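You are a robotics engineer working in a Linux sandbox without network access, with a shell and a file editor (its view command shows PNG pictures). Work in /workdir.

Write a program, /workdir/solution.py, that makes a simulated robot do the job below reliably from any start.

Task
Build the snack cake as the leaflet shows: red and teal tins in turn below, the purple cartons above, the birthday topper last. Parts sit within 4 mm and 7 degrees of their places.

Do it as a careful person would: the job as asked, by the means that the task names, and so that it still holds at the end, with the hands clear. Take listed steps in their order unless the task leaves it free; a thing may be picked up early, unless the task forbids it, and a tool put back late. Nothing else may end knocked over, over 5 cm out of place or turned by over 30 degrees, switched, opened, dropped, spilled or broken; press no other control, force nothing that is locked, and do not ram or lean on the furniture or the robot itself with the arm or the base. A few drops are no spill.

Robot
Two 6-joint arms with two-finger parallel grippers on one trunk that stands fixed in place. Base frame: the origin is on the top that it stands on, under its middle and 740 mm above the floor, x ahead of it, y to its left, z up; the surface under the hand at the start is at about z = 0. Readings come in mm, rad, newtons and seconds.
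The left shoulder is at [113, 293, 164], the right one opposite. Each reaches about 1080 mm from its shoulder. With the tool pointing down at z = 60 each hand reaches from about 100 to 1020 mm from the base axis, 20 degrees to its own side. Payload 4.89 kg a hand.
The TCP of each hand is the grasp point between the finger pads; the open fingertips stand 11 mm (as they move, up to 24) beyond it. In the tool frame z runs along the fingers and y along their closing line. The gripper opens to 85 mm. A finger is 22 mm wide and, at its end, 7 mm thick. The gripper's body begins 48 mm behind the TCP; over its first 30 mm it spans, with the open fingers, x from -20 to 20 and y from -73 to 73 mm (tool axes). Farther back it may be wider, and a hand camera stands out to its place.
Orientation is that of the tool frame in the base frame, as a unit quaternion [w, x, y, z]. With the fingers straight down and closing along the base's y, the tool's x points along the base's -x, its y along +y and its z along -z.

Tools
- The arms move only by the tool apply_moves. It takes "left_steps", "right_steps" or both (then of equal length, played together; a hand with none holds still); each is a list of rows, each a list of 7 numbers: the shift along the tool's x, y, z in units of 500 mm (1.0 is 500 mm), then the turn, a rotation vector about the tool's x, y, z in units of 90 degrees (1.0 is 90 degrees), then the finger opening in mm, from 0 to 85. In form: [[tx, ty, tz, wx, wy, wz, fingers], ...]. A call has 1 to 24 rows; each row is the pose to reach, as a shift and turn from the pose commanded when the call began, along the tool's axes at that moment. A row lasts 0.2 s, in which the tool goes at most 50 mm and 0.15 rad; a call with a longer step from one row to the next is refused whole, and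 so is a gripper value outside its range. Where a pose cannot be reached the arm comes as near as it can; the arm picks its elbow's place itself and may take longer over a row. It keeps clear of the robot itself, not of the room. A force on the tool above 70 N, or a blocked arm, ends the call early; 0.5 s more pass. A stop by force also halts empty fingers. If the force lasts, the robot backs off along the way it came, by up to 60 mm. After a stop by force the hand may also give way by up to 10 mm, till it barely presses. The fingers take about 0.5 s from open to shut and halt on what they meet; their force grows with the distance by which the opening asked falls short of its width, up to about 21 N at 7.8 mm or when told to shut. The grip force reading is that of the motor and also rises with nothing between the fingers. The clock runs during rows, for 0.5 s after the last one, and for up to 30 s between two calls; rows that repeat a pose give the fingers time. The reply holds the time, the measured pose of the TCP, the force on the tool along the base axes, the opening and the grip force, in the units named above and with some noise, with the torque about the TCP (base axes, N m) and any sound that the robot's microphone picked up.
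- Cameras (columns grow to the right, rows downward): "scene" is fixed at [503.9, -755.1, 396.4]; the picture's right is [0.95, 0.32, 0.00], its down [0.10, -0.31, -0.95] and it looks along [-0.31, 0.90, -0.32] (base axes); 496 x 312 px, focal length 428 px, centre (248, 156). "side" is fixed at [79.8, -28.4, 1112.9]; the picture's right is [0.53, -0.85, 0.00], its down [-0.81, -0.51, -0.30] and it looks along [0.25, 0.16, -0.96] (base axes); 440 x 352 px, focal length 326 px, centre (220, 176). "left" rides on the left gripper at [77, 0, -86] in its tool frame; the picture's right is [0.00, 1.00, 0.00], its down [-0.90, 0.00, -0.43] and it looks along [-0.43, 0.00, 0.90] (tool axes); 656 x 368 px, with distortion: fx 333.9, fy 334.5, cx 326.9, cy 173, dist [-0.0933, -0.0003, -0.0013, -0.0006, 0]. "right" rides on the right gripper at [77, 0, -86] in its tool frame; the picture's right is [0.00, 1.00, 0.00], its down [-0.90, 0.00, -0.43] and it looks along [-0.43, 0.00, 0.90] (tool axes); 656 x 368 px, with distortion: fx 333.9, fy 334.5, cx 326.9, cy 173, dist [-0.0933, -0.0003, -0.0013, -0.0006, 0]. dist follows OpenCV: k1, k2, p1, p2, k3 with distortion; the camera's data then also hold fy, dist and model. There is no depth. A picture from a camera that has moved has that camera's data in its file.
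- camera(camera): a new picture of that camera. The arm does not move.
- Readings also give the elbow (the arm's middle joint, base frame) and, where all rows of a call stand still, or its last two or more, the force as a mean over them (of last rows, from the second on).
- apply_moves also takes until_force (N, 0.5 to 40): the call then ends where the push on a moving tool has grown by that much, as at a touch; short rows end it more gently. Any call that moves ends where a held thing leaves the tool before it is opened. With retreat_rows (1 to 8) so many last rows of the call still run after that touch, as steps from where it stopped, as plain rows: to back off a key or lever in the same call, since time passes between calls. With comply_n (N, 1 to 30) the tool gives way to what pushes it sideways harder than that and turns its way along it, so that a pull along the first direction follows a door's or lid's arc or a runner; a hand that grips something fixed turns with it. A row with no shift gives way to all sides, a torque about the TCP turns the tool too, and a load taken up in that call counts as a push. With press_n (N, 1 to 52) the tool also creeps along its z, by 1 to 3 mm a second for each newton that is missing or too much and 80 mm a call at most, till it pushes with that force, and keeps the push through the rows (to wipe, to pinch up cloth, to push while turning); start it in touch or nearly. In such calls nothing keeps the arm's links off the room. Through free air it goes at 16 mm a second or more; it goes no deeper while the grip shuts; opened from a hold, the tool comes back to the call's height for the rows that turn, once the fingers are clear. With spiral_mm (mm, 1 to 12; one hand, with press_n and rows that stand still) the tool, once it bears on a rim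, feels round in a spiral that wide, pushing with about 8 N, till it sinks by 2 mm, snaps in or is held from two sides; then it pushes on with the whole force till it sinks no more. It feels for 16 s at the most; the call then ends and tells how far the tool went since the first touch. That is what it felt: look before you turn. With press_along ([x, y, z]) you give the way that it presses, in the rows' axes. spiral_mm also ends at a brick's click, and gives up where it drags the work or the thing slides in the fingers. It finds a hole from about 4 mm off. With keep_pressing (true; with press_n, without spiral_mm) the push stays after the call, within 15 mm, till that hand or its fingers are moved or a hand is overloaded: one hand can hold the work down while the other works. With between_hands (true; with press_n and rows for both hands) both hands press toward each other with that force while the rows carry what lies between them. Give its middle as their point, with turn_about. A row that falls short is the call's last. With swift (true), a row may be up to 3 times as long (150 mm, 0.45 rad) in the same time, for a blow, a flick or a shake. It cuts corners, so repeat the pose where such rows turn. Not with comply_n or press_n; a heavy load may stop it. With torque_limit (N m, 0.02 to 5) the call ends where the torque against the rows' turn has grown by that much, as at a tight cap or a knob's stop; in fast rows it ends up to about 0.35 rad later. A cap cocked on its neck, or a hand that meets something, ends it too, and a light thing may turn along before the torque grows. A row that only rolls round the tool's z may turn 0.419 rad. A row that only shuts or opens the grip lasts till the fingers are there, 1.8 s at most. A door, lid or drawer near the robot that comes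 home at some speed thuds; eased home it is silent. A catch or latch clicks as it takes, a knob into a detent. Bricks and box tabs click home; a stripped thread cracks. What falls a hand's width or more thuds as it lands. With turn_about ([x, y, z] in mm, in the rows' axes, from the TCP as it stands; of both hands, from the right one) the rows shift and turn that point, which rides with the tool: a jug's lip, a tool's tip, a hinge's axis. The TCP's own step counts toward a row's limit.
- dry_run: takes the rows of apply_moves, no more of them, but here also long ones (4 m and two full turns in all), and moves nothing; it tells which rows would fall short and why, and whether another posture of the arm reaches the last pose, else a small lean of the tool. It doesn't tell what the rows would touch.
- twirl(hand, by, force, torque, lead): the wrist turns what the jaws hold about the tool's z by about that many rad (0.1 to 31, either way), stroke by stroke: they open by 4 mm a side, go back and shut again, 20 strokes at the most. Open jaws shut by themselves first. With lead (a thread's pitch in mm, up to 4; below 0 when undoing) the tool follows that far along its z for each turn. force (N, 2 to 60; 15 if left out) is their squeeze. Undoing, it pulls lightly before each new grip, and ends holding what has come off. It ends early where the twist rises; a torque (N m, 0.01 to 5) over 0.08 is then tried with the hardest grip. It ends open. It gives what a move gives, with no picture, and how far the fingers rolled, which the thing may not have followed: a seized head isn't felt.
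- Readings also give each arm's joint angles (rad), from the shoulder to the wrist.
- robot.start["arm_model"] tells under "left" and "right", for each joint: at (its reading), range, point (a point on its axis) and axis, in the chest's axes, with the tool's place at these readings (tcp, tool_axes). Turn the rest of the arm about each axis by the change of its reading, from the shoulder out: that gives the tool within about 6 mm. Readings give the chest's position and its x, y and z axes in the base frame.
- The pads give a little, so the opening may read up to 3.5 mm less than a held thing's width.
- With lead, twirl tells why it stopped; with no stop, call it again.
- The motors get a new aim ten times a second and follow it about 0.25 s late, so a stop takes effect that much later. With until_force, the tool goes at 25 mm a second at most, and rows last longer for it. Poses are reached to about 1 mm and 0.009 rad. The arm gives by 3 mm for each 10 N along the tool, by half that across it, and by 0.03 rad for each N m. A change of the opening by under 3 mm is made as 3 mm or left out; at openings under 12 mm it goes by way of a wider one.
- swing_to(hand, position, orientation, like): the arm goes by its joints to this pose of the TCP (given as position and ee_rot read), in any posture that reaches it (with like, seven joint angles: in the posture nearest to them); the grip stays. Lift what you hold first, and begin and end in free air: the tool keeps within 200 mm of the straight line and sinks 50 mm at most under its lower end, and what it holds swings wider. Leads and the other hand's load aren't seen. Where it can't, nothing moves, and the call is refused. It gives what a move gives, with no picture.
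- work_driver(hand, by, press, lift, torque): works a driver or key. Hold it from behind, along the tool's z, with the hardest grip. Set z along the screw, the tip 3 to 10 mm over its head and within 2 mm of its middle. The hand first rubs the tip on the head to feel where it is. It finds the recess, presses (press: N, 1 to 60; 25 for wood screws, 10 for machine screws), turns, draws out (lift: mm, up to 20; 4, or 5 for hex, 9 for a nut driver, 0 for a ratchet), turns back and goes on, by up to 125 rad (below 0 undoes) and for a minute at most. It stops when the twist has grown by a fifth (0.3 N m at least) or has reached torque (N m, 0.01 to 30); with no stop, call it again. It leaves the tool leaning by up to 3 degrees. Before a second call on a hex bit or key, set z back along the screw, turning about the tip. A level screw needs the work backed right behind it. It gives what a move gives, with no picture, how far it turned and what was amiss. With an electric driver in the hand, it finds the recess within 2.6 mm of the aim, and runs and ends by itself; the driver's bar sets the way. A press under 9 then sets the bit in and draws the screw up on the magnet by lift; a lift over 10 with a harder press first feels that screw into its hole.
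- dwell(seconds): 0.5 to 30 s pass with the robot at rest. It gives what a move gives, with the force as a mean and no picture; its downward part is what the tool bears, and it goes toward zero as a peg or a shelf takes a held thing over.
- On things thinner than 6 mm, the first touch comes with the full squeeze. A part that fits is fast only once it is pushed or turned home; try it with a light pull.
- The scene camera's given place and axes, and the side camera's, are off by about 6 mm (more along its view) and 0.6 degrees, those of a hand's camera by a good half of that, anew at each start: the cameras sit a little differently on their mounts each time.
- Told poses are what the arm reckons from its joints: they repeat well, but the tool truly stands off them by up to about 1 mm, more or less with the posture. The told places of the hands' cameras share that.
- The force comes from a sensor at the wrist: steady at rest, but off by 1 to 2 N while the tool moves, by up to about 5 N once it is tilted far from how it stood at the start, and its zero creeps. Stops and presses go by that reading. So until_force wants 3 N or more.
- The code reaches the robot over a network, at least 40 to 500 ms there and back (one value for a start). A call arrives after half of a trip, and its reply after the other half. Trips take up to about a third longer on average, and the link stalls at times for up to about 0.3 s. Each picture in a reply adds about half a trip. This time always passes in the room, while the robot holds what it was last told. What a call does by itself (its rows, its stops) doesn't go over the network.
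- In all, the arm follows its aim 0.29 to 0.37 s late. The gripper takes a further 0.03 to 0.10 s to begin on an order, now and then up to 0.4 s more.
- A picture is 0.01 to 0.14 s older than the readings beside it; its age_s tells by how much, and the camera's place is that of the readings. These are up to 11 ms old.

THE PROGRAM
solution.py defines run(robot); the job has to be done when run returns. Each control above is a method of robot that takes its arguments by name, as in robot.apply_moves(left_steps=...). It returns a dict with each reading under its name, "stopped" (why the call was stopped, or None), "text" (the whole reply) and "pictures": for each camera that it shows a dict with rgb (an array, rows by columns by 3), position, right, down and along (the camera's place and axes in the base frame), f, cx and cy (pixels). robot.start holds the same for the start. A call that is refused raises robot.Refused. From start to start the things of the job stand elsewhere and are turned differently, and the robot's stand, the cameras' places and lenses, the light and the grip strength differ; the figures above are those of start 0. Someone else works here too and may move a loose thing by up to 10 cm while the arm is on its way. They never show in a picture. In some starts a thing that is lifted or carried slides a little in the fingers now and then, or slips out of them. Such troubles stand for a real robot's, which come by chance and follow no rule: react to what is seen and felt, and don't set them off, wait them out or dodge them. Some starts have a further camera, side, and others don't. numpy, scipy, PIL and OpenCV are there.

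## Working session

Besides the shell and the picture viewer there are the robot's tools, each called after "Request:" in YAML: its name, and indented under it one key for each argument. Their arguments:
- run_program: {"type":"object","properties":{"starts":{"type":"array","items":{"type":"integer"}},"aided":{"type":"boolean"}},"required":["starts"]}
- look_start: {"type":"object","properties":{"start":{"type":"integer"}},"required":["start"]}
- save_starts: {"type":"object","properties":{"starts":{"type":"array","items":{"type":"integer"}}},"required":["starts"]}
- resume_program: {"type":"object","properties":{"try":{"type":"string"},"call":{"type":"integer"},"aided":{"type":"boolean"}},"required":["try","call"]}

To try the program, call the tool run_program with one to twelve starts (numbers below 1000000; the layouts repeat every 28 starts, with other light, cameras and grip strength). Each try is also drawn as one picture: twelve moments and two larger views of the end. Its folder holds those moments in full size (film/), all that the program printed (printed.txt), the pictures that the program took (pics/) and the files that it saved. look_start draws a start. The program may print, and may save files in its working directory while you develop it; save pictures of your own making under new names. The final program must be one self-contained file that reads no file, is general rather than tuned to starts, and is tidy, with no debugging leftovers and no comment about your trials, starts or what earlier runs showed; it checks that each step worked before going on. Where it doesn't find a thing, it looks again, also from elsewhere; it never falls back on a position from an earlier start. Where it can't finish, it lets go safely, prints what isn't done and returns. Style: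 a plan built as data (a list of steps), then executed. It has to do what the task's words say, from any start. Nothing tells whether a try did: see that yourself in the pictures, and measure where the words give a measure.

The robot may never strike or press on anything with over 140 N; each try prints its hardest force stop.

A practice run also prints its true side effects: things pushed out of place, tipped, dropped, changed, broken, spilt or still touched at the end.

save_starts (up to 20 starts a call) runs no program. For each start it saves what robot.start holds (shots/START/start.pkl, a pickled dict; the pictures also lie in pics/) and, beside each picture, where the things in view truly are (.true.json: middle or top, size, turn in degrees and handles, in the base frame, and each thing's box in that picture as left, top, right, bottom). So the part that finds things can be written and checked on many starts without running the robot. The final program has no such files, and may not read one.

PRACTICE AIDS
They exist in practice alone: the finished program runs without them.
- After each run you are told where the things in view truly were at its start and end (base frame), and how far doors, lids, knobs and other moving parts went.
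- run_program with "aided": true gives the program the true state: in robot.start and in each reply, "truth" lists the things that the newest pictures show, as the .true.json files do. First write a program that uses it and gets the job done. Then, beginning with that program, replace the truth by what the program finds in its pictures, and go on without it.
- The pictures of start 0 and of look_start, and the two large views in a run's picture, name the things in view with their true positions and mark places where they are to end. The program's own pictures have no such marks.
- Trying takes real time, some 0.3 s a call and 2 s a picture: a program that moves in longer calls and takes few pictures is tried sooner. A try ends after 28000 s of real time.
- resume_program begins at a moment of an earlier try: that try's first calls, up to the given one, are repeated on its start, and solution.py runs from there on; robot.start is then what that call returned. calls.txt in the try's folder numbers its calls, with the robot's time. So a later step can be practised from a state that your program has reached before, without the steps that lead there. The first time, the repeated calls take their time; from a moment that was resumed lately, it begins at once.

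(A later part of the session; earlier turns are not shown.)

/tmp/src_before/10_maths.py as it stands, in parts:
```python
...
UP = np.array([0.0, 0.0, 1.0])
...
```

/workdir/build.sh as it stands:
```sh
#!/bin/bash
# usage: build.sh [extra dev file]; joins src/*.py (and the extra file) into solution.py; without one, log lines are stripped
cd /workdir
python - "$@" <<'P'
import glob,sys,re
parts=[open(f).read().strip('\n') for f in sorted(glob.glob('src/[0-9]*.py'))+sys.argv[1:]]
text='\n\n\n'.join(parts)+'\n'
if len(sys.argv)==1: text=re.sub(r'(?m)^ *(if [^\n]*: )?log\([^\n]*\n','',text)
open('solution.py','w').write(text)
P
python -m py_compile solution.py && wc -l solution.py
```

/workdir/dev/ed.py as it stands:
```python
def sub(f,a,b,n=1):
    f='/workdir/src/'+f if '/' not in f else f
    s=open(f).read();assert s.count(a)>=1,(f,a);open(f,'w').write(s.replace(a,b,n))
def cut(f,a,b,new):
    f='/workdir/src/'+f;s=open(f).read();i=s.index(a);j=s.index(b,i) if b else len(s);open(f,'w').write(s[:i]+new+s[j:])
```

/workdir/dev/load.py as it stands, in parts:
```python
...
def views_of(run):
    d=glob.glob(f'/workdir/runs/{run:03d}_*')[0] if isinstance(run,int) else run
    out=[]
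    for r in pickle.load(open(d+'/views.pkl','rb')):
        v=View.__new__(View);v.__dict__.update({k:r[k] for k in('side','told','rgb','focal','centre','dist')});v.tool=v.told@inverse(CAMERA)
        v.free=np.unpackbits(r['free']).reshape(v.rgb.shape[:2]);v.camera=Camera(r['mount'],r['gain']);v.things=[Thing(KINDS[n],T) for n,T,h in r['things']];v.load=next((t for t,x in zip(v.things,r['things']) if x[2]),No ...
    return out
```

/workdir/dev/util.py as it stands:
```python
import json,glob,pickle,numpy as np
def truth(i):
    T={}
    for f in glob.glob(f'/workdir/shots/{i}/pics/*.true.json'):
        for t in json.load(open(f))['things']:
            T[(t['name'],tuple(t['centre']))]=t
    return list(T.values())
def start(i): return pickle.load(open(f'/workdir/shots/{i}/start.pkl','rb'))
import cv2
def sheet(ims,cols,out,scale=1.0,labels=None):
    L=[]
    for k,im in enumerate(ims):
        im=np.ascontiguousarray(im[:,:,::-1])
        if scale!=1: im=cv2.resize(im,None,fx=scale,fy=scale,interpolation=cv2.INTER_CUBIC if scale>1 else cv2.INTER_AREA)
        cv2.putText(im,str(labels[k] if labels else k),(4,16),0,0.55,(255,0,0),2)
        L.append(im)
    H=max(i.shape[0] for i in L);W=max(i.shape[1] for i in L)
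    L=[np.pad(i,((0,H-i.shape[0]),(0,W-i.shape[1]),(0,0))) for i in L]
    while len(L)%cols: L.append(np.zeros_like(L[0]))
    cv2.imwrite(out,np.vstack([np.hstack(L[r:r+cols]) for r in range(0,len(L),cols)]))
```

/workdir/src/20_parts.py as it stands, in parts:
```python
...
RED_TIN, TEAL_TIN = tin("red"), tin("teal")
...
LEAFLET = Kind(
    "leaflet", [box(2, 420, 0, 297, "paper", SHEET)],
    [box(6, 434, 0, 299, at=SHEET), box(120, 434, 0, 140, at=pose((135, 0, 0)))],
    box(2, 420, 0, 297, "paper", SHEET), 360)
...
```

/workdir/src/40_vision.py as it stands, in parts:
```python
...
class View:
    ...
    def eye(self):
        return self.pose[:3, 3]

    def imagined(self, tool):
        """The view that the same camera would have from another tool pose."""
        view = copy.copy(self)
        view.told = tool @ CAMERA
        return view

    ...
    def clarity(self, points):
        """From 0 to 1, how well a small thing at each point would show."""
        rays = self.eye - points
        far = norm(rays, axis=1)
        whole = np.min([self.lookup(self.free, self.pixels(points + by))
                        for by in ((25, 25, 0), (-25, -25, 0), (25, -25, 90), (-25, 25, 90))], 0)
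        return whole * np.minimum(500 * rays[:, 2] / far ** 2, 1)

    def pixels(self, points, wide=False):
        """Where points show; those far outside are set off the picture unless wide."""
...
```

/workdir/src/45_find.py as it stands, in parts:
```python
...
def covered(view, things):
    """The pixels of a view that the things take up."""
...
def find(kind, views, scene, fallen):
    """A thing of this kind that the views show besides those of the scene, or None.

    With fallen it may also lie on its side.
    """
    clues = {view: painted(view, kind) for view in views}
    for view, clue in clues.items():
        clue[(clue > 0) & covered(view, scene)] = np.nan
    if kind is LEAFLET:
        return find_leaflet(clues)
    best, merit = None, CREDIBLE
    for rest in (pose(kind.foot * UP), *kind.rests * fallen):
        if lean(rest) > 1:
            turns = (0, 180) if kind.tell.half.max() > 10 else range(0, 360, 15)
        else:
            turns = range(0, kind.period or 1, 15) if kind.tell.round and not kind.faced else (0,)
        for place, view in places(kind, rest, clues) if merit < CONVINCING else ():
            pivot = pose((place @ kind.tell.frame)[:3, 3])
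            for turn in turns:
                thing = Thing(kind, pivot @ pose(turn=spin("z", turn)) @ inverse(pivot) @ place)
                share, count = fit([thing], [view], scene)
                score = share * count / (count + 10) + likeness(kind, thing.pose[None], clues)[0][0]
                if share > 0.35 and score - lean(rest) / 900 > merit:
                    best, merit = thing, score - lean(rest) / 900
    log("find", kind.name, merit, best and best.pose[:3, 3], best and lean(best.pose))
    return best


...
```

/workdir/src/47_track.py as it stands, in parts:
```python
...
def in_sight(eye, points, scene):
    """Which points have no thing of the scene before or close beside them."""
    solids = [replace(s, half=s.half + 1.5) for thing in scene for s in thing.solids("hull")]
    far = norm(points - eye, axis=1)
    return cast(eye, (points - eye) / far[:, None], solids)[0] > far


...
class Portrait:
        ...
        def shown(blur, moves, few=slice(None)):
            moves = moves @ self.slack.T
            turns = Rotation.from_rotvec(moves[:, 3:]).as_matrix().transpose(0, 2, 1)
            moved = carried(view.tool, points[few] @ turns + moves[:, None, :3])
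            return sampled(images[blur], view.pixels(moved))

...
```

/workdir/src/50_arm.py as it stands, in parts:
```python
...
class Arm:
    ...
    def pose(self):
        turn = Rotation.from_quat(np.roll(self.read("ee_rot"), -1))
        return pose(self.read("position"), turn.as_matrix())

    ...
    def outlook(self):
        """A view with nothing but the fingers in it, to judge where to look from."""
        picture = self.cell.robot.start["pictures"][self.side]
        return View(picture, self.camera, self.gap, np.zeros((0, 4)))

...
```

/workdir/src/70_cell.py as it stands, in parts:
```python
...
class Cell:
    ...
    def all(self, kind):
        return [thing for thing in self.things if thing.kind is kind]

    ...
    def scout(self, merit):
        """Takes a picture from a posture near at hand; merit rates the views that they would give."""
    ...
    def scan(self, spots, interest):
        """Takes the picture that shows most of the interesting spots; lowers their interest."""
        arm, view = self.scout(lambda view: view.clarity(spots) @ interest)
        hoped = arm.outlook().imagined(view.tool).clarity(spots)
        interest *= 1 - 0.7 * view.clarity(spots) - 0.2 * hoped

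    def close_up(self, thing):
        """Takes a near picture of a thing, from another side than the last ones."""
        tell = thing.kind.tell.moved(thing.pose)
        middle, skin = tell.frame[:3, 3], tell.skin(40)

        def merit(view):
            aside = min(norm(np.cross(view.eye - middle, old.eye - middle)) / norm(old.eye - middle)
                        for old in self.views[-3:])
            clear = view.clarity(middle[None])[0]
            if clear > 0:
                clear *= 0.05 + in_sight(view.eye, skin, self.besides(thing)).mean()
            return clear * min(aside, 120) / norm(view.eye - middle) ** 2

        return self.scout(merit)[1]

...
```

```bash
cd /workdir/dev && cat > r.py <<'E'
from load import *
V=views_of('/workdir/runs/052_start174');p=np.array([[601,761,0.]])
T=V[48].things
for k,v in enumerate(V[:46]):
    c=v.clarity(p)[0]
    if c>0: print(k,v.side,v.eye.round(0),round(c,2),in_sight(v.eye,p+60*UP,[t for t in T if norm(t.pose[:2,3]-p[0,:2])>30]),v.pixels(p+60*UP).round(0))
print([(t.kind.name,t.pose[:3,3].round(0)) for t in T if t.kind is LEAFLET])
E
python r.py; grep -n "find teal" ../runs/052_start174/log.txt
```

```text
3 right [422.  14. 407.] 0.27 [False] [[38. 88.]]
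5 right [389.   9. 399.] 0.26 [False] [[135. 138.]]
11 left [341. 878. 526.] 0.73 [ True] [[451.  81.]]
19 right [ 254. -156.  425.] 0.19 [False] [[169. 108.]]
20 right [ 329. -189.  441.] 0.19 [False] [[109.  87.]]
22 left [564. 465. 426.] 0.79 [False] [[151.  44.]]
27 right [ 248. -294.  435.] 0.15 [False] [[386. 297.]]
42 left [329. 900. 377.] 0.8 [ True] [[518. 169.]]
44 left [448. 717. 397.] 1.0 [ True] [[289. 196.]]
[('leaflet', array([528., 492.,   0.]))]
7:find teal tin 1.40 [463.88 738.26  -0.07] 0.00
9:find teal tin 1.31 [246.85 811.86  -0.06] 0.00
11:find teal tin 1.00 None None
18:find teal tin 1.00 None None #11 #12 #13
19:find teal tin 1.00 None None #14
20:find teal tin 1.00 None None #15
21:find teal tin 1.00 None None #16 #17
22:find teal tin 1.00 None None #18 #19 #20
23:find teal tin 1.00 None None #21 #22 #23 #24
24:find teal tin 1.00 None None #25 #26 #27 #28
25:find teal tin 1.00 None None
27:find teal tin 1.00 None None #37 #38 #39
28:find teal tin 1.00 None None #40 #41 #42
29:find teal tin 1.00 None None #43
30:find teal tin 1.54 [603.12 761.06   0.  ] 0.00 #44
```

```bash
cd /workdir/dev && python - <<'E'
from ed import sub,cut
sub('45_find.py','''        clue[(clue > 0) & covered(view, scene)] = np.nan
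    if kind is LEAFLET:''','''        clue[(clue > 0) & covered(view, scene)] = np.nan
        clue[covered(view, [thing for thing in scene if thing.kind is LEAFLET])] = np.nan
    if kind is LEAFLET:''')
cut('70_cell.py','        arm, view = self.scout(lambda view: view.clarity(spots) @ interest)','    def close_up','''        def shown(view):
            return view.clarity(spots) * in_sight(view.eye, spots + 40 * UP, self.all(LEAFLET))

        arm, view = self.scout(lambda view: shown(view) @ interest)
        interest *= 1 - 0.7 * shown(view) - 0.2 * shown(arm.outlook().imagined(view.tool))

''')
E
cat > r.py <<'E'
from load import *
import load
load.log=print
V=views_of('/workdir/runs/052_start174')
T=[t for t in V[14].things]
print([t.kind.name for t in T])
find(TEAL_TIN,V[:14],T,False)
E
python r.py; cat t_find.py | head -30
```

```text
['mast foot', 'leaflet', 'board', 'middle tier', 'top tier', 'red tin', 'teal tin', 'red tin', 'teal tin', 'red tin', 'topper', 'holder', 'carton', 'carton', 'carton', 'carton', 'pillar']
find teal tin 1.4335188620902908 [602.7  758.37  -0.02] 8.537736462515939e-07
from sdata import *
M=[]
def log(*a): M.append(a[-1])
import load;load.log=log
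ORDER=[LEAFLET,BOARD,MIDDLE_TIER,TOP_TIER,RED_TIN,TEAL_TIN,TOPPER,CARTON,PILLAR]
for s in map(int,sys.argv[1:]):
    V,T=balanced(s);V=V[:10];scene=[Thing(STAND,pose())];out=[];t0=time.time()
    for kind in ORDER:
        true=[t for t in T if t.kind is kind];N={RED_TIN:3,TEAL_TIN:3,CARTON:4}.get(kind,1)
        for n in range(N+1):
            t=find(kind,V,scene,n==N)
            if not t:
                if n<N: out.append('MISS '+kind.name)
                break
            e=min((norm(t.pose[:3,3]-x.pose[:3,3]),abs(wrapped(heading(t.pose)-heading(x.pose),kind.period or 1))) for x in true)
            out.append(f"{'EXTRA ' if n==N else 'BAD ' if e[0]>12 or e[1]>10 else ''}{kind.name[:3]} {M[-1]:.2f} {e[0]:.0f}/{e[1]:.0f}")
            if n==N: break
            scene.append(t)
            if kind is TOPPER: scene.append(Thing(HOLDER,shifted(t.pose,-5*UP)))
    gone=[(t.kind.name,k) for t in scene if t.kind in ORDER for k,v in enumerate(V) if is_gone(t,v,scene)]
    print(s,'|'.join(out),f'{time.time()-t0:.0f}s',gone,flush=True)
```

```bash
cd /workdir && ./build.sh && python dev/lint.py && cp solution.py /workdir/dev/final_candidate.txt && ./build.sh dev/x_aid.py
```

```text
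2160 solution.py
unused def run
undefined set()
1916 106
2234 solution.py
```

Request:
run_program:
  starts: [172,176,177,178,179,180,181,182,183,184,185,186]

```text
start 172: the program ran to its end; ended at 787 s after 383 calls; force stops 0; side effects: none; picture: runs/053_start172/film.png
truly, at the start (base frame, mm): round cake board middle [370.0, 92.0, 19.0], turned -174.0 degrees; square pillar middle [472.0, 335.0, 52.0], turned -108.0 degrees; red wafer roll tin middle [574.0, 333.0, 45.0], turned -179.0 degrees; teal wafer roll tin middle [321.0, 440.0, 45.0], turned -170.0 degrees; red wafer roll tin middle [222.0, 61.0, 45.0], turned 7.0 degrees; teal wafer roll tin middle [476.0, 277.0, 45.0], turned 88.0 degrees; red wafer roll tin middle [260.0, 301.0, 45.0], turned -19.0 degrees; teal wafer roll tin middle [168.0, 175.0, 45.0], turned 177.0 degrees; middle tier middle [308.0, -136.0, 42.0], turned -93.0 degrees; plum drop carton middle [580.0, -269.0, 31.0], turned -77.0 degrees; plum drop carton middle [171.0, 73.0, 31.0], turned -95.0 degrees; plum drop carton middle [208.0, -253.0, 31.0], turned -59.0 degrees; plum drop carton middle [189.0, -365.0, 31.0], turned -110.0 degrees; top tier middle [360.0, -363.0, 22.0], turned 84.0 degrees; birthday topper middle [400.0, 273.0, 57.0], turned -104.0 degrees; ceiling light switch rocker middle [734.0, 400.0, 403.0], turned to 7.0 degrees (shut -7.0, open 7.0)
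truly, at the end (base frame, mm): round cake board middle [370.0, 93.0, 19.0], turned -174.0 degrees; square pillar middle [370.0, 93.0, 68.0], turned -174.0 degrees; red wafer roll tin middle [409.0, 37.0, 61.0], turned 171.0 degrees; teal wafer roll tin middle [342.0, 31.0, 61.0], turned -165.0 degrees; red wafer roll tin middle [398.0, 154.0, 61.0], turned -33.0 degrees; teal wafer roll tin middle [437.0, 100.0, 61.0], turned 95.0 degrees; red wafer roll tin middle [303.0, 85.0, 61.0], turned -15.0 degrees; teal wafer roll tin middle [331.0, 147.0, 61.0], turned -176.0 degrees; middle tier middle [370.0, 93.0, 147.0], turned -84.0 degrees; plum drop carton middle [321.0, 87.0, 142.0], turned -84.0 degrees; plum drop carton middle [375.0, 44.0, 142.0], turned -174.0 degrees; plum drop carton middle [419.0, 98.0, 142.0], turned -84.0 degrees; plum drop carton middle [365.0, 143.0, 142.0], turned 5.0 degrees; top tier middle [370.0, 94.0, 197.0], turned 96.0 degrees; birthday topper middle [371.0, 94.0, 247.0], turned -173.0 degrees; leaflet middle [608.0, -9.0, 133.0], turned -88.0 degrees
truly, parts that move: ceiling light switch rocker turns from -7 (shut) to 7 (open) degrees: 7 at the start, 7 to 7 on the way, 7 at the end
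The cake is built.

start 176: the program ran to its end; ended at 739 s after 399 calls; force stops 0; side effects: none; picture: runs/053_start176/film.png
truly, at the start (base frame, mm): round cake board middle [325.0, -8.0, 19.0], turned -89.0 degrees; square pillar middle [447.0, 124.0, 52.0], turned 179.0 degrees; red wafer roll tin middle [221.0, 146.0, 45.0], turned -113.0 degrees; teal wafer roll tin middle [294.0, 439.0, 45.0], turned 125.0 degrees; red wafer roll tin middle [188.0, 338.0, 45.0], turned -176.0 degrees; teal wafer roll tin middle [256.0, 325.0, 45.0], turned 163.0 degrees; red wafer roll tin middle [346.0, 231.0, 45.0], turned 89.0 degrees; teal wafer roll tin middle [487.0, 382.0, 45.0], turned -102.0 degrees; middle tier middle [399.0, -219.0, 42.0], turned -91.0 degrees; plum drop carton middle [271.0, -229.0, 31.0], turned 46.0 degrees; plum drop carton middle [275.0, -166.0, 31.0], turned 94.0 degrees; plum drop carton middle [107.0, -158.0, 31.0], turned -144.0 degrees; plum drop carton middle [150.0, -101.0, 31.0], turned 69.0 degrees; top tier middle [465.0, -375.0, 22.0], turned 151.0 degrees; birthday topper middle [451.0, 276.0, 57.0], turned -104.0 degrees; leaflet middle [613.0, 67.0, 133.0], turned -86.0 degrees
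truly, at the end (base frame, mm): round cake board middle [323.0, -8.0, 19.0], turned -89.0 degrees; square pillar middle [323.0, -8.0, 68.0], turned -179.0 degrees; red wafer roll tin middle [264.0, 25.0, 61.0], turned -113.0 degrees; teal wafer roll tin middle [266.0, -43.0, 61.0], turned 124.0 degrees; red wafer roll tin middle [324.0, -76.0, 61.0], turned -56.0 degrees; teal wafer roll tin middle [382.0, -41.0, 61.0], turned 165.0 degrees; red wafer roll tin middle [381.0, 27.0, 61.0], turned 91.0 degrees; teal wafer roll tin middle [322.0, 59.0, 61.0], turned -102.0 degrees; middle tier middle [323.0, -8.0, 147.0], turned -88.0 degrees; plum drop carton middle [373.0, -7.0, 142.0], turned 93.0 degrees; plum drop carton middle [273.0, -10.0, 142.0], turned 91.0 degrees; plum drop carton middle [325.0, -58.0, 142.0], turned -178.0 degrees; plum drop carton middle [322.0, 42.0, 142.0], turned 1.0 degrees; top tier middle [323.0, -8.0, 197.0], turned -179.0 degrees; birthday topper middle [324.0, -9.0, 247.0], turned -88.0 degrees; topper holder middle [450.0, 276.0, 15.0], turned 76.0 degrees
Setback: a part is not where it was.
Setback: the part is not between the fingers.
Setback: the right arm was stopped: stopped in row 7 (right hand): the held thing left the tool; the commanded pose is now the measured one.
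The cake is built.

start 177: the program ran to its end; ended at 769 s after 372 calls; force stops 0; side effects: none; picture: runs/053_start177/film.png
truly, at the start (base frame, mm): round cake board middle [265.0, 442.0, 19.0], turned 91.0 degrees; square pillar middle [357.0, 604.0, 52.0], turned -32.0 degrees; red wafer roll tin middle [424.0, 518.0, 45.0], turned 108.0 degrees; teal wafer roll tin middle [279.0, 677.0, 45.0], turned 83.0 degrees; red wafer roll tin middle [263.0, 771.0, 45.0], turned -76.0 degrees; teal wafer roll tin middle [522.0, 794.0, 45.0], turned -18.0 degrees; red wafer roll tin middle [153.0, 660.0, 45.0], turned 163.0 degrees; teal wafer roll tin middle [493.0, 707.0, 45.0], turned 98.0 degrees; middle tier middle [432.0, 243.0, 42.0], turned -95.0 degrees; plum drop carton middle [83.0, 9.0, 31.0], turned 127.0 degrees; plum drop carton middle [418.0, 432.0, 31.0], turned 143.0 degrees; plum drop carton middle [318.0, 256.0, 31.0], turned 161.0 degrees; top tier middle [491.0, 0.0, 22.0], turned -44.0 degrees; birthday topper middle [439.0, 604.0, 57.0], turned -61.0 degrees; topper holder middle [439.0, 604.0, 15.0], turned 119.0 degrees; leaflet middle [629.0, 399.0, 133.0], turned -90.0 degrees
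truly, at the end (base frame, mm): round cake board middle [263.0, 443.0, 19.0], turned 91.0 degrees; square pillar middle [263.0, 443.0, 68.0], turned -89.0 degrees; red wafer roll tin middle [265.0, 375.0, 61.0], turned 109.0 degrees; teal wafer roll tin middle [323.0, 410.0, 61.0], turned 84.0 degrees; red wafer roll tin middle [321.0, 478.0, 61.0], turned -75.0 degrees; teal wafer roll tin middle [262.0, 510.0, 61.0], turned -15.0 degrees; red wafer roll tin middle [203.0, 476.0, 61.0], turned 90.0 degrees; teal wafer roll tin middle [205.0, 408.0, 61.0], turned 97.0 degrees; middle tier middle [263.0, 443.0, 147.0], turned -88.0 degrees; plum drop carton middle [213.0, 442.0, 142.0], turned 91.0 degrees; plum drop carton middle [313.0, 445.0, 142.0], turned 92.0 degrees; plum drop carton middle [261.0, 493.0, 142.0], turned -179.0 degrees; plum drop carton middle [265.0, 393.0, 142.0], turned -178.0 degrees; top tier middle [263.0, 444.0, 197.0], turned 2.0 degrees; birthday topper middle [264.0, 443.0, 247.0], turned -88.0 degrees; leaflet middle [629.0, 399.0, 133.0], turned -90.0 degrees
The cake is built.

start 178: the program ran to its end; ended at 838 s after 391 calls; force stops 0; side effects: none; picture: runs/053_start178/film.png
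truly, at the start (base frame, mm): round cake board middle [301.0, 197.0, 19.0], turned -94.0 degrees; square pillar middle [218.0, 548.0, 52.0], turned -110.0 degrees; red wafer roll tin middle [145.0, 94.0, 45.0], turned 131.0 degrees; teal wafer roll tin middle [562.0, 421.0, 45.0], turned -3.0 degrees; red wafer roll tin middle [233.0, 442.0, 45.0], turned 45.0 degrees; teal wafer roll tin middle [277.0, 350.0, 45.0], turned -157.0 degrees; red wafer roll tin middle [386.0, 369.0, 45.0], turned -47.0 degrees; teal wafer roll tin middle [315.0, 570.0, 45.0], turned 6.0 degrees; middle tier middle [314.0, -20.0, 42.0], turned -99.0 degrees; plum drop carton middle [98.0, 253.0, 31.0], turned -147.0 degrees; plum drop carton middle [181.0, -155.0, 31.0], turned 75.0 degrees; plum drop carton middle [379.0, -222.0, 31.0], turned -19.0 degrees; plum drop carton middle [47.0, -266.0, 31.0], turned -52.0 degrees; top tier middle [250.0, -255.0, 22.0], turned -95.0 degrees; birthday topper middle [354.0, 464.0, 57.0], turned -90.0 degrees; leaflet middle [544.0, 110.0, 133.0], turned -88.0 degrees
truly, at the end (base frame, mm): round cake board middle [300.0, 197.0, 19.0], turned -94.0 degrees; square pillar middle [300.0, 197.0, 68.0], turned -93.0 degrees; red wafer roll tin middle [360.0, 227.0, 61.0], turned 172.0 degrees; teal wafer roll tin middle [239.0, 167.0, 61.0], turned -7.0 degrees; red wafer roll tin middle [244.0, 235.0, 61.0], turned 42.0 degrees; red wafer roll tin middle [295.0, 130.0, 61.0], turned -51.0 degrees; teal wafer roll tin middle [356.0, 160.0, 61.0], turned 2.0 degrees; middle tier middle [300.0, 197.0, 147.0], turned -93.0 degrees; plum drop carton middle [302.0, 247.0, 142.0], turned 177.0 degrees; plum drop carton middle [349.0, 195.0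, 142.0], turned 87.0 degrees; plum drop carton middle [297.0, 148.0, 142.0], turned -3.0 degrees; plum drop carton middle [250.0, 200.0, 142.0], turned 87.0 degrees; top tier middle [300.0, 197.0, 197.0], turned -94.0 degrees; birthday topper middle [300.0, 197.0, 247.0], turned -94.0 degrees; leaflet middle [544.0, 110.0, 133.0], turned -88.0 degrees
truly, parts that move: door lever turns from 0 (shut) to 40 (open) degrees: -0 at the start, -0 to -0 on the way, -0 at the end; ceiling light switch rocker turns from -7 (shut) to 7 (open) degrees: 7 at the start, 7 to 7 on the way, 7 at the end
Setback: the fingers did not close on the top tier.
The cake is built.

start 179: the program ran to its end; ended at 759 s after 363 calls; force stops 0; side effects: none; picture: runs/053_start179/film.png
truly, at the start (base frame, mm): round cake board middle [348.0, 425.0, 19.0], turned -79.0 degrees; square pillar middle [88.0, 535.0, 52.0], turned -111.0 degrees; red wafer roll tin middle [176.0, 530.0, 45.0], turned -86.0 degrees; teal wafer roll tin middle [174.0, 816.0, 45.0], turned -19.0 degrees; red wafer roll tin middle [453.0, 588.0, 45.0], turned -84.0 degrees; teal wafer roll tin middle [205.0, 749.0, 45.0], turned -7.0 degrees; red wafer roll tin middle [289.0, 746.0, 45.0], turned 167.0 degrees; teal wafer roll tin middle [328.0, 836.0, 45.0], turned -24.0 degrees; middle tier middle [401.0, 160.0, 42.0], turned -76.0 degrees; plum drop carton middle [270.0, 57.0, 31.0], turned -97.0 degrees; plum drop carton middle [197.0, -19.0, 31.0], turned 146.0 degrees; plum drop carton middle [141.0, 53.0, 31.0], turned 118.0 degrees; plum drop carton middle [173.0, 138.0, 31.0], turned 31.0 degrees; top tier middle [138.0, 260.0, 22.0], turned 72.0 degrees;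 birthday topper middle [371.0, 624.0, 57.0], turned -80.0 degrees; yellow t-shirt middle [307.0, -419.0, 32.0], its own corners (two of the hem, then the upper outer ends) [[386.0, -415.0, 1.0], [314.0, -423.0, 1.0], [258.0, -321.0, 1.0], [362.0, -496.0, 1.0]], the middle of its top edge [223.0, -397.0, 5.0], 20% lying open
truly, at the end (base frame, mm): round cake board middle [349.0, 425.0, 19.0], turned -80.0 degrees; red wafer roll tin middle [285.0, 448.0, 61.0], turned -135.0 degrees; teal wafer roll tin middle [412.0, 403.0, 61.0], turned -53.0 degrees; red wafer roll tin middle [361.0, 359.0, 61.0], turned -88.0 degrees; teal wafer roll tin middle [337.0, 492.0, 61.0], turned -11.0 degrees; red wafer roll tin middle [400.0, 469.0, 61.0], turned 163.0 degrees; teal wafer roll tin middle [297.0, 381.0, 61.0], turned -30.0 degrees; middle tier middle [349.0, 425.0, 147.0], turned -80.0 degrees; plum drop carton middle [398.0, 433.0, 142.0], turned -80.0 degrees; plum drop carton middle [358.0, 376.0, 142.0], turned -170.0 degrees; plum drop carton middle [341.0, 474.0, 142.0], turned -170.0 degrees; plum drop carton middle [300.0, 416.0, 142.0], turned 100.0 degrees; top tier middle [350.0, 424.0, 197.0], turned 100.0 degrees; birthday topper middle [350.0, 424.0, 247.0], turned -80.0 degrees; yellow t-shirt middle [307.0, -419.0, 32.0], its own corners (two of the hem, then the upper outer ends) [[386.0, -415.0, 1.0], [314.0, -423.0, 1.0], [258.0, -321.0, 1.0], [362.0, -496.0, 1.0]], the middle of its top edge [223.0, -397.0, 5.0], 20% lying open; leaflet middle [625.0, 416.0, 133.0], turned -91.0 degrees
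The cake is built.

start 180: the program ran to its end; ended at 666 s after 373 calls; force stops 0; side effects: none; picture: runs/053_start180/film.png
truly, at the start (base frame, mm): round cake board middle [335.0, 0.0, 19.0], turned -90.0 degrees; square pillar middle [357.0, 234.0, 52.0], turned -8.0 degrees; red wafer roll tin middle [475.0, 5.0, 45.0], turned 23.0 degrees; teal wafer roll tin middle [462.0, 273.0, 45.0], turned 8.0 degrees; red wafer roll tin middle [163.0, 253.0, 45.0], turned -64.0 degrees; teal wafer roll tin middle [275.0, 147.0, 45.0], turned 167.0 degrees; red wafer roll tin middle [384.0, 420.0, 45.0], turned 130.0 degrees; teal wafer roll tin middle [480.0, 110.0, 45.0], turned -84.0 degrees; middle tier middle [391.0, -215.0, 42.0], turned -86.0 degrees; plum drop carton middle [456.0, -422.0, 31.0], turned -53.0 degrees; plum drop carton middle [516.0, -344.0, 31.0], turned 69.0 degrees; plum drop carton middle [352.0, -363.0, 31.0], turned -57.0 degrees; plum drop carton middle [183.0, 23.0, 31.0], turned -111.0 degrees; top tier middle [196.0, -315.0, 22.0], turned 73.0 degrees; birthday topper middle [323.0, 333.0, 57.0], turned -81.0 degrees; ceiling light switch rocker middle [734.0, 400.0, 403.0], turned to 7.0 degrees (shut -7.0, open 7.0)
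truly, at the end (base frame, mm): round cake board middle [335.0, 0.0, 19.0], turned -90.0 degrees; square pillar middle [335.0, 0.0, 68.0], turned 0.0 degrees; red wafer roll tin middle [335.0, -68.0, 61.0], turned 23.0 degrees; teal wafer roll tin middle [277.0, -34.0, 61.0], turned 8.0 degrees; red wafer roll tin middle [276.0, 34.0, 61.0], turned -108.0 degrees; teal wafer roll tin middle [335.0, 68.0, 61.0], turned 165.0 degrees; red wafer roll tin middle [393.0, 34.0, 61.0], turned -156.0 degrees; teal wafer roll tin middle [394.0, -33.0, 61.0], turned -84.0 degrees; middle tier middle [334.0, 0.0, 147.0], turned -90.0 degrees; plum drop carton middle [335.0, -50.0, 142.0], turned 0.0 degrees; plum drop carton middle [384.0, 0.0, 142.0], turned 90.0 degrees; plum drop carton middle [285.0, 0.0, 142.0], turned -90.0 degrees; plum drop carton middle [334.0, 50.0, 142.0], turned -179.0 degrees; top tier middle [334.0, 0.0, 197.0], turned 91.0 degrees; birthday topper middle [333.0, -1.0, 247.0], turned -90.0 degrees; leaflet middle [626.0, 1.0, 133.0], turned -89.0 degrees
truly, parts that move: ceiling light switch rocker turns from -7 (shut) to 7 (open) degrees: 7 at the start, 7 to 7 on the way, 7 at the end
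The cake is built.

start 181: the program ran to its end; ended at 719 s after 379 calls; force stops 0; side effects: none; picture: runs/053_start181/film.png
truly, at the start (base frame, mm): round cake board middle [335.0, 494.0, 19.0], turned -92.0 degrees; square pillar middle [117.0, 713.0, 52.0], turned -154.0 degrees; red wafer roll tin middle [390.0, 678.0, 45.0], turned 57.0 degrees; teal wafer roll tin middle [479.0, 485.0, 45.0], turned 177.0 degrees; red wafer roll tin middle [456.0, 944.0, 45.0], turned 101.0 degrees; teal wafer roll tin middle [106.0, 635.0, 45.0], turned 86.0 degrees; red wafer roll tin middle [295.0, 777.0, 45.0], turned -160.0 degrees; teal wafer roll tin middle [415.0, 869.0, 45.0], turned -86.0 degrees; middle tier middle [312.0, 243.0, 42.0], turned -10.0 degrees; plum drop carton middle [180.0, 121.0, 31.0], turned 4.0 degrees; plum drop carton middle [300.0, 76.0, 31.0], turned 133.0 degrees; plum drop carton middle [149.0, 538.0, 31.0], turned 30.0 degrees; plum drop carton middle [183.0, 372.0, 31.0], turned 104.0 degrees; top tier middle [523.0, 200.0, 22.0], turned -144.0 degrees; birthday topper middle [375.0, 778.0, 57.0], turned -111.0 degrees; topper holder middle [375.0, 778.0, 15.0], turned 69.0 degrees
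truly, at the end (base frame, mm): round cake board middle [335.0, 494.0, 19.0], turned -92.0 degrees; square pillar middle [334.0, 494.0, 68.0], turned 178.0 degrees; red wafer roll tin middle [277.0, 531.0, 61.0], turned 59.0 degrees; teal wafer roll tin middle [275.0, 463.0, 61.0], turned 173.0 degrees; red wafer roll tin middle [332.0, 427.0, 61.0], turned 99.0 degrees; teal wafer roll tin middle [392.0, 458.0, 61.0], turned 113.0 degrees; red wafer roll tin middle [394.0, 526.0, 61.0], turned -158.0 degrees; teal wafer roll tin middle [337.0, 562.0, 61.0], turned -89.0 degrees; middle tier middle [334.0, 495.0, 147.0], turned -1.0 degrees; plum drop carton middle [336.0, 544.0, 142.0], turned 178.0 degrees; plum drop carton middle [384.0, 494.0, 142.0], turned 89.0 degrees; plum drop carton middle [333.0, 445.0, 142.0], turned -1.0 degrees; plum drop carton middle [285.0, 496.0, 142.0], turned 89.0 degrees; top tier middle [334.0, 495.0, 197.0], turned 179.0 degrees; birthday topper middle [334.0, 495.0, 247.0], turned -91.0 degrees; yellow t-shirt middle [307.0, -319.0, 32.0], its own corners (two of the hem, then the upper outer ends) [[386.0, -315.0, 1.0], [314.0, -323.0, 1.0], [258.0, -221.0, 1.0], [362.0, -396.0, 1.0]], the middle of its top edge [223.0, -297.0, 5.0], 20% lying open
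truly, parts that move: ceiling light switch rocker turns from -7 (shut) to 7 (open) degrees: 7 at the start, 7 to 7 on the way, 7 at the end
Setback: a part is not where it was.
The cake is built.

start 182: the program ran to its end; ended at 829 s after 364 calls; force stops 0; side effects: none; picture: runs/053_start182/film.png
truly, at the start (base frame, mm): round cake board middle [337.0, 125.0, 19.0], turned -166.0 degrees; square pillar middle [291.0, 318.0, 52.0], turned 98.0 degrees; red wafer roll tin middle [408.0, 306.0, 45.0], turned -175.0 degrees; teal wafer roll tin middle [155.0, 299.0, 45.0], turned 62.0 degrees; red wafer roll tin middle [407.0, 505.0, 45.0], turned -161.0 degrees; teal wafer roll tin middle [137.0, 57.0, 45.0], turned -23.0 degrees; red wafer roll tin middle [228.0, 372.0, 45.0], turned 65.0 degrees; teal wafer roll tin middle [196.0, 519.0, 45.0], turned -128.0 degrees; middle tier middle [345.0, -95.0, 42.0], turned -97.0 degrees; plum drop carton middle [190.0, -33.0, 31.0], turned 14.0 degrees; plum drop carton middle [305.0, -216.0, 31.0], turned 106.0 degrees; plum drop carton middle [110.0, -145.0, 31.0], turned -155.0 degrees; plum drop carton middle [210.0, -159.0, 31.0], turned 114.0 degrees; top tier middle [437.0, -285.0, 22.0], turned -63.0 degrees; birthday topper middle [505.0, 327.0, 57.0], turned -87.0 degrees; leaflet middle [598.0, 51.0, 133.0], turned -88.0 degrees
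truly, at the end (base frame, mm): round cake board middle [337.0, 126.0, 19.0], turned -166.0 degrees; square pillar middle [337.0, 126.0, 68.0], turned 104.0 degrees; red wafer roll tin middle [384.0, 77.0, 61.0], turned -176.0 degrees; teal wafer roll tin middle [402.0, 143.0, 61.0], turned 33.0 degrees; red wafer roll tin middle [271.0, 109.0, 61.0], turned -162.0 degrees; teal wafer roll tin middle [319.0, 60.0, 61.0], turned -24.0 degrees; red wafer roll tin middle [356.0, 191.0, 61.0], turned 35.0 degrees; teal wafer roll tin middle [290.0, 175.0, 61.0], turned -97.0 degrees; middle tier middle [337.0, 126.0, 147.0], turned -74.0 degrees; plum drop carton middle [350.0, 78.0, 142.0], turned 16.0 degrees; plum drop carton middle [288.0, 112.0, 142.0], turned 106.0 degrees; plum drop carton middle [323.0, 173.0, 142.0], turned -164.0 degrees; plum drop carton middle [385.0, 139.0, 142.0], turned 105.0 degrees; top tier middle [336.0, 126.0, 197.0], turned -75.0 degrees; birthday topper middle [337.0, 124.0, 247.0], turned -164.0 degrees; leaflet middle [598.0, 51.0, 133.0], turned -88.0 degrees
truly, parts that move: ceiling light switch rocker turns from -7 (shut) to 7 (open) degrees: 7 at the start, 7 to 7 on the way, 7 at the end
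The cake is built.

start 183: the program ran to its end; ended at 853 s after 361 calls; force stops 0; side effects: none; picture: runs/053_start183/film.png
truly, at the start (base frame, mm): round cake board middle [377.0, 9.0, 19.0], turned -87.0 degrees; square pillar middle [439.0, 148.0, 52.0], turned -92.0 degrees; red wafer roll tin middle [184.0, 107.0, 45.0], turned 0.0 degrees; teal wafer roll tin middle [192.0, 238.0, 45.0], turned 78.0 degrees; red wafer roll tin middle [287.0, 265.0, 45.0], turned -125.0 degrees; teal wafer roll tin middle [350.0, 164.0, 45.0], turned -58.0 degrees; red wafer roll tin middle [484.0, 426.0, 45.0], turned -51.0 degrees; teal wafer roll tin middle [597.0, 263.0, 45.0], turned -82.0 degrees; middle tier middle [386.0, -225.0, 42.0], turned 5.0 degrees; plum drop carton middle [201.0, 47.0, 31.0], turned -151.0 degrees; plum drop carton middle [94.0, -92.0, 31.0], turned -176.0 degrees; plum drop carton middle [144.0, 6.0, 31.0], turned 87.0 degrees; plum drop carton middle [217.0, -191.0, 31.0], turned 15.0 degrees; top tier middle [203.0, -285.0, 22.0], turned 48.0 degrees; birthday topper middle [447.0, 227.0, 57.0], turned -96.0 degrees; ceiling light switch rocker middle [734.0, 400.0, 403.0], turned to 7.0 degrees (shut -7.0, open 7.0)
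truly, at the end (base frame, mm): round cake board middle [377.0, 9.0, 19.0], turned -87.0 degrees; square pillar middle [377.0, 9.0, 68.0], turned -87.0 degrees; red wafer roll tin middle [381.0, -59.0, 61.0], turned 2.0 degrees; teal wafer roll tin middle [373.0, 77.0, 61.0], turned 80.0 degrees; red wafer roll tin middle [316.0, 39.0, 61.0], turned -122.0 degrees; teal wafer roll tin middle [320.0, -28.0, 61.0], turned -56.0 degrees; red wafer roll tin middle [434.0, 46.0, 61.0], turned -49.0 degrees; teal wafer roll tin middle [437.0, -22.0, 61.0], turned -78.0 degrees; middle tier middle [377.0, 9.0, 147.0], turned 3.0 degrees; plum drop carton middle [327.0, 7.0, 142.0], turned -87.0 degrees; plum drop carton middle [380.0, -40.0, 142.0], turned -177.0 degrees; plum drop carton middle [426.0, 11.0, 142.0], turned 93.0 degrees; plum drop carton middle [374.0, 59.0, 142.0], turned 4.0 degrees; top tier middle [377.0, 10.0, 197.0], turned 3.0 degrees; birthday topper middle [378.0, 9.0, 247.0], turned -88.0 degrees; leaflet middle [623.0, -18.0, 133.0], turned -88.0 degrees
truly, parts that move: ceiling light switch rocker turns from -7 (shut) to 7 (open) degrees: 7 at the start, 7 to 7 on the way, 7 at the end; door lever turns from 0 (shut) to 40 (open) degrees: -0 at the start, -0 to -0 on the way, -0 at the end
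The cake is built.

start 184: the program ran to its end; ended at 685 s after 358 calls; force stops 0; side effects: none; picture: runs/053_start184/film.png
truly, at the start (base frame, mm): round cake board middle [328.0, -21.0, 19.0], turned -88.0 degrees; square pillar middle [404.0, 286.0, 52.0], turned 76.0 degrees; red wafer roll tin middle [249.0, 139.0, 45.0], turned -155.0 degrees; teal wafer roll tin middle [216.0, 252.0, 45.0], turned 114.0 degrees; red wafer roll tin middle [318.0, 413.0, 45.0], turned 145.0 degrees; teal wafer roll tin middle [132.0, 100.0, 45.0], turned -131.0 degrees; red wafer roll tin middle [515.0, 394.0, 45.0], turned 172.0 degrees; teal wafer roll tin middle [284.0, 207.0, 45.0], turned -10.0 degrees; middle tier middle [437.0, -234.0, 42.0], turned -2.0 degrees; plum drop carton middle [159.0, -285.0, 31.0], turned 32.0 degrees; plum drop carton middle [306.0, -247.0, 31.0], turned 80.0 degrees; plum drop carton middle [363.0, -363.0, 31.0], turned 35.0 degrees; plum drop carton middle [169.0, 19.0, 31.0], turned -122.0 degrees; top tier middle [195.0, -199.0, 22.0], turned 82.0 degrees; birthday topper middle [456.0, 189.0, 57.0], turned -93.0 degrees; leaflet middle [632.0, 23.0, 133.0], turned -90.0 degrees
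truly, at the end (base frame, mm): round cake board middle [327.0, -21.0, 19.0], turned -88.0 degrees; square pillar middle [327.0, -21.0, 68.0], turned 92.0 degrees; red wafer roll tin middle [267.0, 11.0, 61.0], turned -152.0 degrees; teal wafer roll tin middle [269.0, -57.0, 61.0], turned 128.0 degrees; red wafer roll tin middle [329.0, -89.0, 61.0], turned 145.0 degrees; teal wafer roll tin middle [324.0, 46.0, 61.0], turned -128.0 degrees; red wafer roll tin middle [384.0, 15.0, 61.0], turned 173.0 degrees; teal wafer roll tin middle [386.0, -53.0, 61.0], turned -9.0 degrees; middle tier middle [327.0, -21.0, 147.0], turned 2.0 degrees; plum drop carton middle [328.0, -71.0, 142.0], turned 3.0 degrees; plum drop carton middle [377.0, -20.0, 142.0], turned 92.0 degrees; plum drop carton middle [277.0, -22.0, 142.0], turned 92.0 degrees; plum drop carton middle [326.0, 30.0, 142.0], turned -178.0 degrees; top tier middle [327.0, -21.0, 197.0], turned 91.0 degrees; birthday topper middle [327.0, -21.0, 247.0], turned -89.0 degrees; topper holder middle [456.0, 189.0, 15.0], turned 87.0 degrees
The cake is built.

start 185: the program ran to its end; ended at 798 s after 374 calls; force stops 0; side effects: none; picture: runs/053_start185/film.png
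truly, at the start (base frame, mm): round cake board middle [283.0, 39.0, 19.0], turned -91.0 degrees; square pillar middle [338.0, 470.0, 52.0], turned 170.0 degrees; red wafer roll tin middle [398.0, 345.0, 45.0], turned -113.0 degrees; teal wafer roll tin middle [318.0, 315.0, 45.0], turned 19.0 degrees; red wafer roll tin middle [59.0, 175.0, 45.0], turned 59.0 degrees; teal wafer roll tin middle [203.0, 227.0, 45.0], turned -4.0 degrees; red wafer roll tin middle [429.0, 181.0, 45.0], turned 55.0 degrees; teal wafer roll tin middle [145.0, 327.0, 45.0], turned 7.0 degrees; middle tier middle [318.0, -163.0, 42.0], turned -92.0 degrees; plum drop carton middle [93.0, -123.0, 31.0], turned 22.0 degrees; plum drop carton middle [70.0, -302.0, 31.0], turned 105.0 degrees; plum drop carton middle [255.0, -267.0, 31.0], turned -176.0 degrees; plum drop carton middle [137.0, 13.0, 31.0], turned 76.0 degrees; top tier middle [386.0, -325.0, 22.0], turned -91.0 degrees; birthday topper middle [339.0, 234.0, 57.0], turned -112.0 degrees; topper holder middle [339.0, 234.0, 15.0], turned 68.0 degrees
truly, at the end (base frame, mm): round cake board middle [283.0, 39.0, 19.0], turned -91.0 degrees; square pillar middle [282.0, 40.0, 68.0], turned 178.0 degrees; red wafer roll tin middle [342.0, 71.0, 61.0], turned -113.0 degrees; teal wafer roll tin middle [340.0, 5.0, 61.0], turned 17.0 degrees; red wafer roll tin middle [225.0, 74.0, 61.0], turned 58.0 degrees; teal wafer roll tin middle [223.0, 6.0, 61.0], turned -5.0 degrees; red wafer roll tin middle [282.0, -29.0, 61.0], turned 24.0 degrees; teal wafer roll tin middle [283.0, 107.0, 61.0], turned -131.0 degrees; middle tier middle [282.0, 40.0, 147.0], turned -92.0 degrees; plum drop carton middle [332.0, 38.0, 142.0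], turned 88.0 degrees; plum drop carton middle [284.0, 90.0, 142.0], turned 178.0 degrees; plum drop carton middle [232.0, 41.0, 142.0], turned -92.0 degrees; plum drop carton middle [281.0, -10.0, 142.0], turned -2.0 degrees; top tier middle [282.0, 40.0, 197.0], turned -91.0 degrees; birthday topper middle [282.0, 40.0, 247.0], turned -91.0 degrees; topper holder middle [339.0, 234.0, 15.0], turned 68.0 degrees
truly, parts that move: door turns from 0 (shut) to 100 (open) degrees: 0 at the start, 0 to 0 on the way, 0 at the end
The cake is built.

start 186: the program ran to its end; ended at 840 s after 376 calls; force stops 0; side effects: none; picture: runs/053_start186/film.png
truly, at the start (base frame, mm): round cake board middle [277.0, 287.0, 19.0], turned 96.0 degrees; square pillar middle [165.0, 594.0, 52.0], turned 9.0 degrees; red wafer roll tin middle [342.0, 481.0, 45.0], turned -179.0 degrees; teal wafer roll tin middle [430.0, 458.0, 45.0], turned -40.0 degrees; red wafer roll tin middle [360.0, 612.0, 45.0], turned -9.0 degrees; teal wafer roll tin middle [292.0, 617.0, 45.0], turned -176.0 degrees; red wafer roll tin middle [246.0, 461.0, 45.0], turned 94.0 degrees; teal wafer roll tin middle [269.0, 708.0, 45.0], turned -17.0 degrees; middle tier middle [280.0, 75.0, 42.0], turned -103.0 degrees; plum drop carton middle [208.0, -62.0, 31.0], turned -135.0 degrees; plum drop carton middle [430.0, 335.0, 31.0], turned 173.0 degrees; plum drop carton middle [133.0, -56.0, 31.0], turned -24.0 degrees; plum drop carton middle [161.0, 141.0, 31.0], turned 105.0 degrees; top tier middle [465.0, -68.0, 22.0], turned 108.0 degrees; birthday topper middle [450.0, 594.0, 57.0], turned -107.0 degrees; leaflet middle [598.0, 309.0, 133.0], turned -84.0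 degrees
truly, at the end (base frame, mm): round cake board middle [277.0, 287.0, 19.0], turned 96.0 degrees; square pillar middle [277.0, 287.0, 68.0], turned 6.0 degrees; red wafer roll tin middle [332.0, 327.0, 61.0], turned -175.0 degrees; teal wafer roll tin middle [222.0, 247.0, 61.0], turned -37.0 degrees; red wafer roll tin middle [284.0, 220.0, 61.0], turned -3.0 degrees; teal wafer roll tin middle [338.0, 259.0, 61.0], turned 175.0 degrees; red wafer roll tin middle [215.0, 315.0, 61.0], turned 69.0 degrees; teal wafer roll tin middle [269.0, 354.0, 61.0], turned -9.0 degrees; middle tier middle [276.0, 286.0, 147.0], turned -84.0 degrees; plum drop carton middle [282.0, 237.0, 142.0], turned -174.0 degrees; plum drop carton middle [271.0, 336.0, 142.0], turned -174.0 degrees; plum drop carton middle [227.0, 281.0, 142.0], turned 95.0 degrees; plum drop carton middle [326.0, 292.0, 142.0], turned 97.0 degrees; top tier middle [276.0, 286.0, 197.0], turned 96.0 degrees; birthday topper middle [276.0, 286.0, 247.0], turned -83.0 degrees; yellow t-shirt middle [307.0, -519.0, 32.0], its own corners (two of the hem, then the upper outer ends) [[386.0, -514.0, 1.0], [314.0, -523.0, 1.0], [258.0, -421.0, 1.0], [362.0, -596.0, 1.0]], the middle of its top edge [223.0, -497.0, 5.0], 20% lying open
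The cake is built.
```

```bash
cd /workdir; python dev/sum.py 53; grep -n "TROUBLE" -B9 -A8 runs/053_start178/log.txt | cut -c1-120; ls runs/053_start178 runs/053_start178/film | head -30
```

```text
053_start172 | pilL | redL | teaL | teaL | redL | redL | teaL | midL ~0.97(0,-0,6,1d) | carL | carR15 | carR38 | carL15 | toptiR | topL30 END [] 787.20
053_start176 | pilL | redL | teaL | teaL [a part is not where it was  @37] | teaL | redL | redL23 | teaL | midR gone middle tier [ 398.28 -219.76    0.07] [the part is not between the fingers  @70] | midR [the right arm was stopped: stopped in row 7 (right hand): the  @76] | midR | carL | carR | carR | carR | toptiR | topL30 END [] 738.70
053_start177 | red>L | pilL15 | redL15 | teaL | teaL | redL | redL23 | teaL30 | midL15 | carL | carL | carL15 ~0.89(2,0,-3,1d) | carL38 | toptiL15 | topL30 END [] 768.80
053_start178 | pilL15 | teaL | redL | redL | teaL | teaL | redL15 ~0.80(-2,-0,3,0d) ~0.77(-3,-0,0,2d) | midL | carL | carR | carR | carR60 | toptiR [the fingers did not close on the top tier  @102] | toptiR15 | topL30 END [] 838.30
053_start179 | pilL38 | teaL | redL | redL | teaL | teaL | redL23 | midL | carL | carL | carL | carL | toptiL23 | topL30 END [] 758.60
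053_start180 | pilL | teaL | redR | redL15 | teaL | teaL | redL15 ~0.69(-3,-0,-2,2d) | midR | carR | carL | carR | carR | toptiR23 | topL30 END [] 665.90
053_start181 gone carton [141.92 538.22  -0.03] | pilL | redL | teaL [a part is not where it was  @39] | teaL | teaL | redL | redL | teaL15 | midL | carL | carL | carL23 | carL30 | toptiL | topL30 END [] 719.00
053_start182 | pilL | redL | teaR | teaL23 | redL | redL15 | teaL15 | midL | carL | carL | carR | carR | toptiR | topL30 END [] 828.60
053_start183 | pilL | teaL | redR | redL | teaL | teaL | redL | midR | carR | carL | carL | carR | toptiR15 | topL30 END [] 852.80
053_start184 | pilL | redL | teaL | teaL | redL | redL | teaL | midR | carL | carR | carR | carL | toptiR | topL30 END [] 685.40
053_start185 | pilR23 | teaL | redL | redL | teaL | teaL38 | redL | midR | carL | carL | carR | carR30 | toptiR | topL30 END [] 798.00
053_start186 | tea>L | pilL15 | teaL | redL | redL | teaL | teaL | redL15 | midL | carL | carL | carL | carL | toptiL | topL38 END [] 840.10
291-  in [0.7 -0.1 -1.3 -0.1 0.4 -0.1] [-2.2  3.3  1.4] #100
292-  placed carton 0.84/80 [0.8 0.2 -1.5 -0.0 -0.2 0.6]
293-  placed carton 0.96/56 [1.0 -0.1 -1.6 -0.3 -0.4 -0.1]
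294-  placed carton 0.81/79 [0.8 -0.4 -1.5 -0.0 -0.4 0.3]
295-  placed carton 0.96/89 [-0.1 -0.2 -0.2 -0.0 -0.5 0.1]
296-== top tier True right 7.45 0.00 719.20 #101
297-  see top tier 1.00/215 [-0.4 0.3 -0.3 0.0 0.0 -0.3] #102
298-  see top tier 0.88/339 [0.1 0.0 -0.1 0.0 0.0 -0.0]
299-  gap 20.10 3.2
300:TROUBLE the fingers did not close on the top tier  #103
301-find top tier 1.73 [ 249.32 -254.67   -0.02] 0.00 #104
302-  see top tier 1.00/160 [0.2 -0.5 0.1 0.0 0.0 1.0]
303-== top tier True right 11.67 15.00 751.20 #105
304-  see top tier 1.00/223 [0.0 -0.2 0.5 0.0 0.0 -0.4] #106
305-  see top tier 0.95/341 [-0.0 -0.3 0.1 0.0 0.0 -0.2]
306-  gap 25.80 22.1 #107
307-  see top tier 0.93/244 [-0.1 -0.0 -0.0 -0.0 0.0 -0.0]
308-  gripped [ 249.61 -255.66    0.62] 85.04
runs/053_start178:
calls.txt
film
film.png
log.txt
pics
printed.txt
solution.py
views.pkl

runs/053_start178/film:
00_0s.png
01_28s.png
02_78s.png
03_116s.png
04_145s.png
05_205s.png
06_262s.png
07_366s.png
08_455s.png
09_564s.png
10_784s.png
11_838s.png
```

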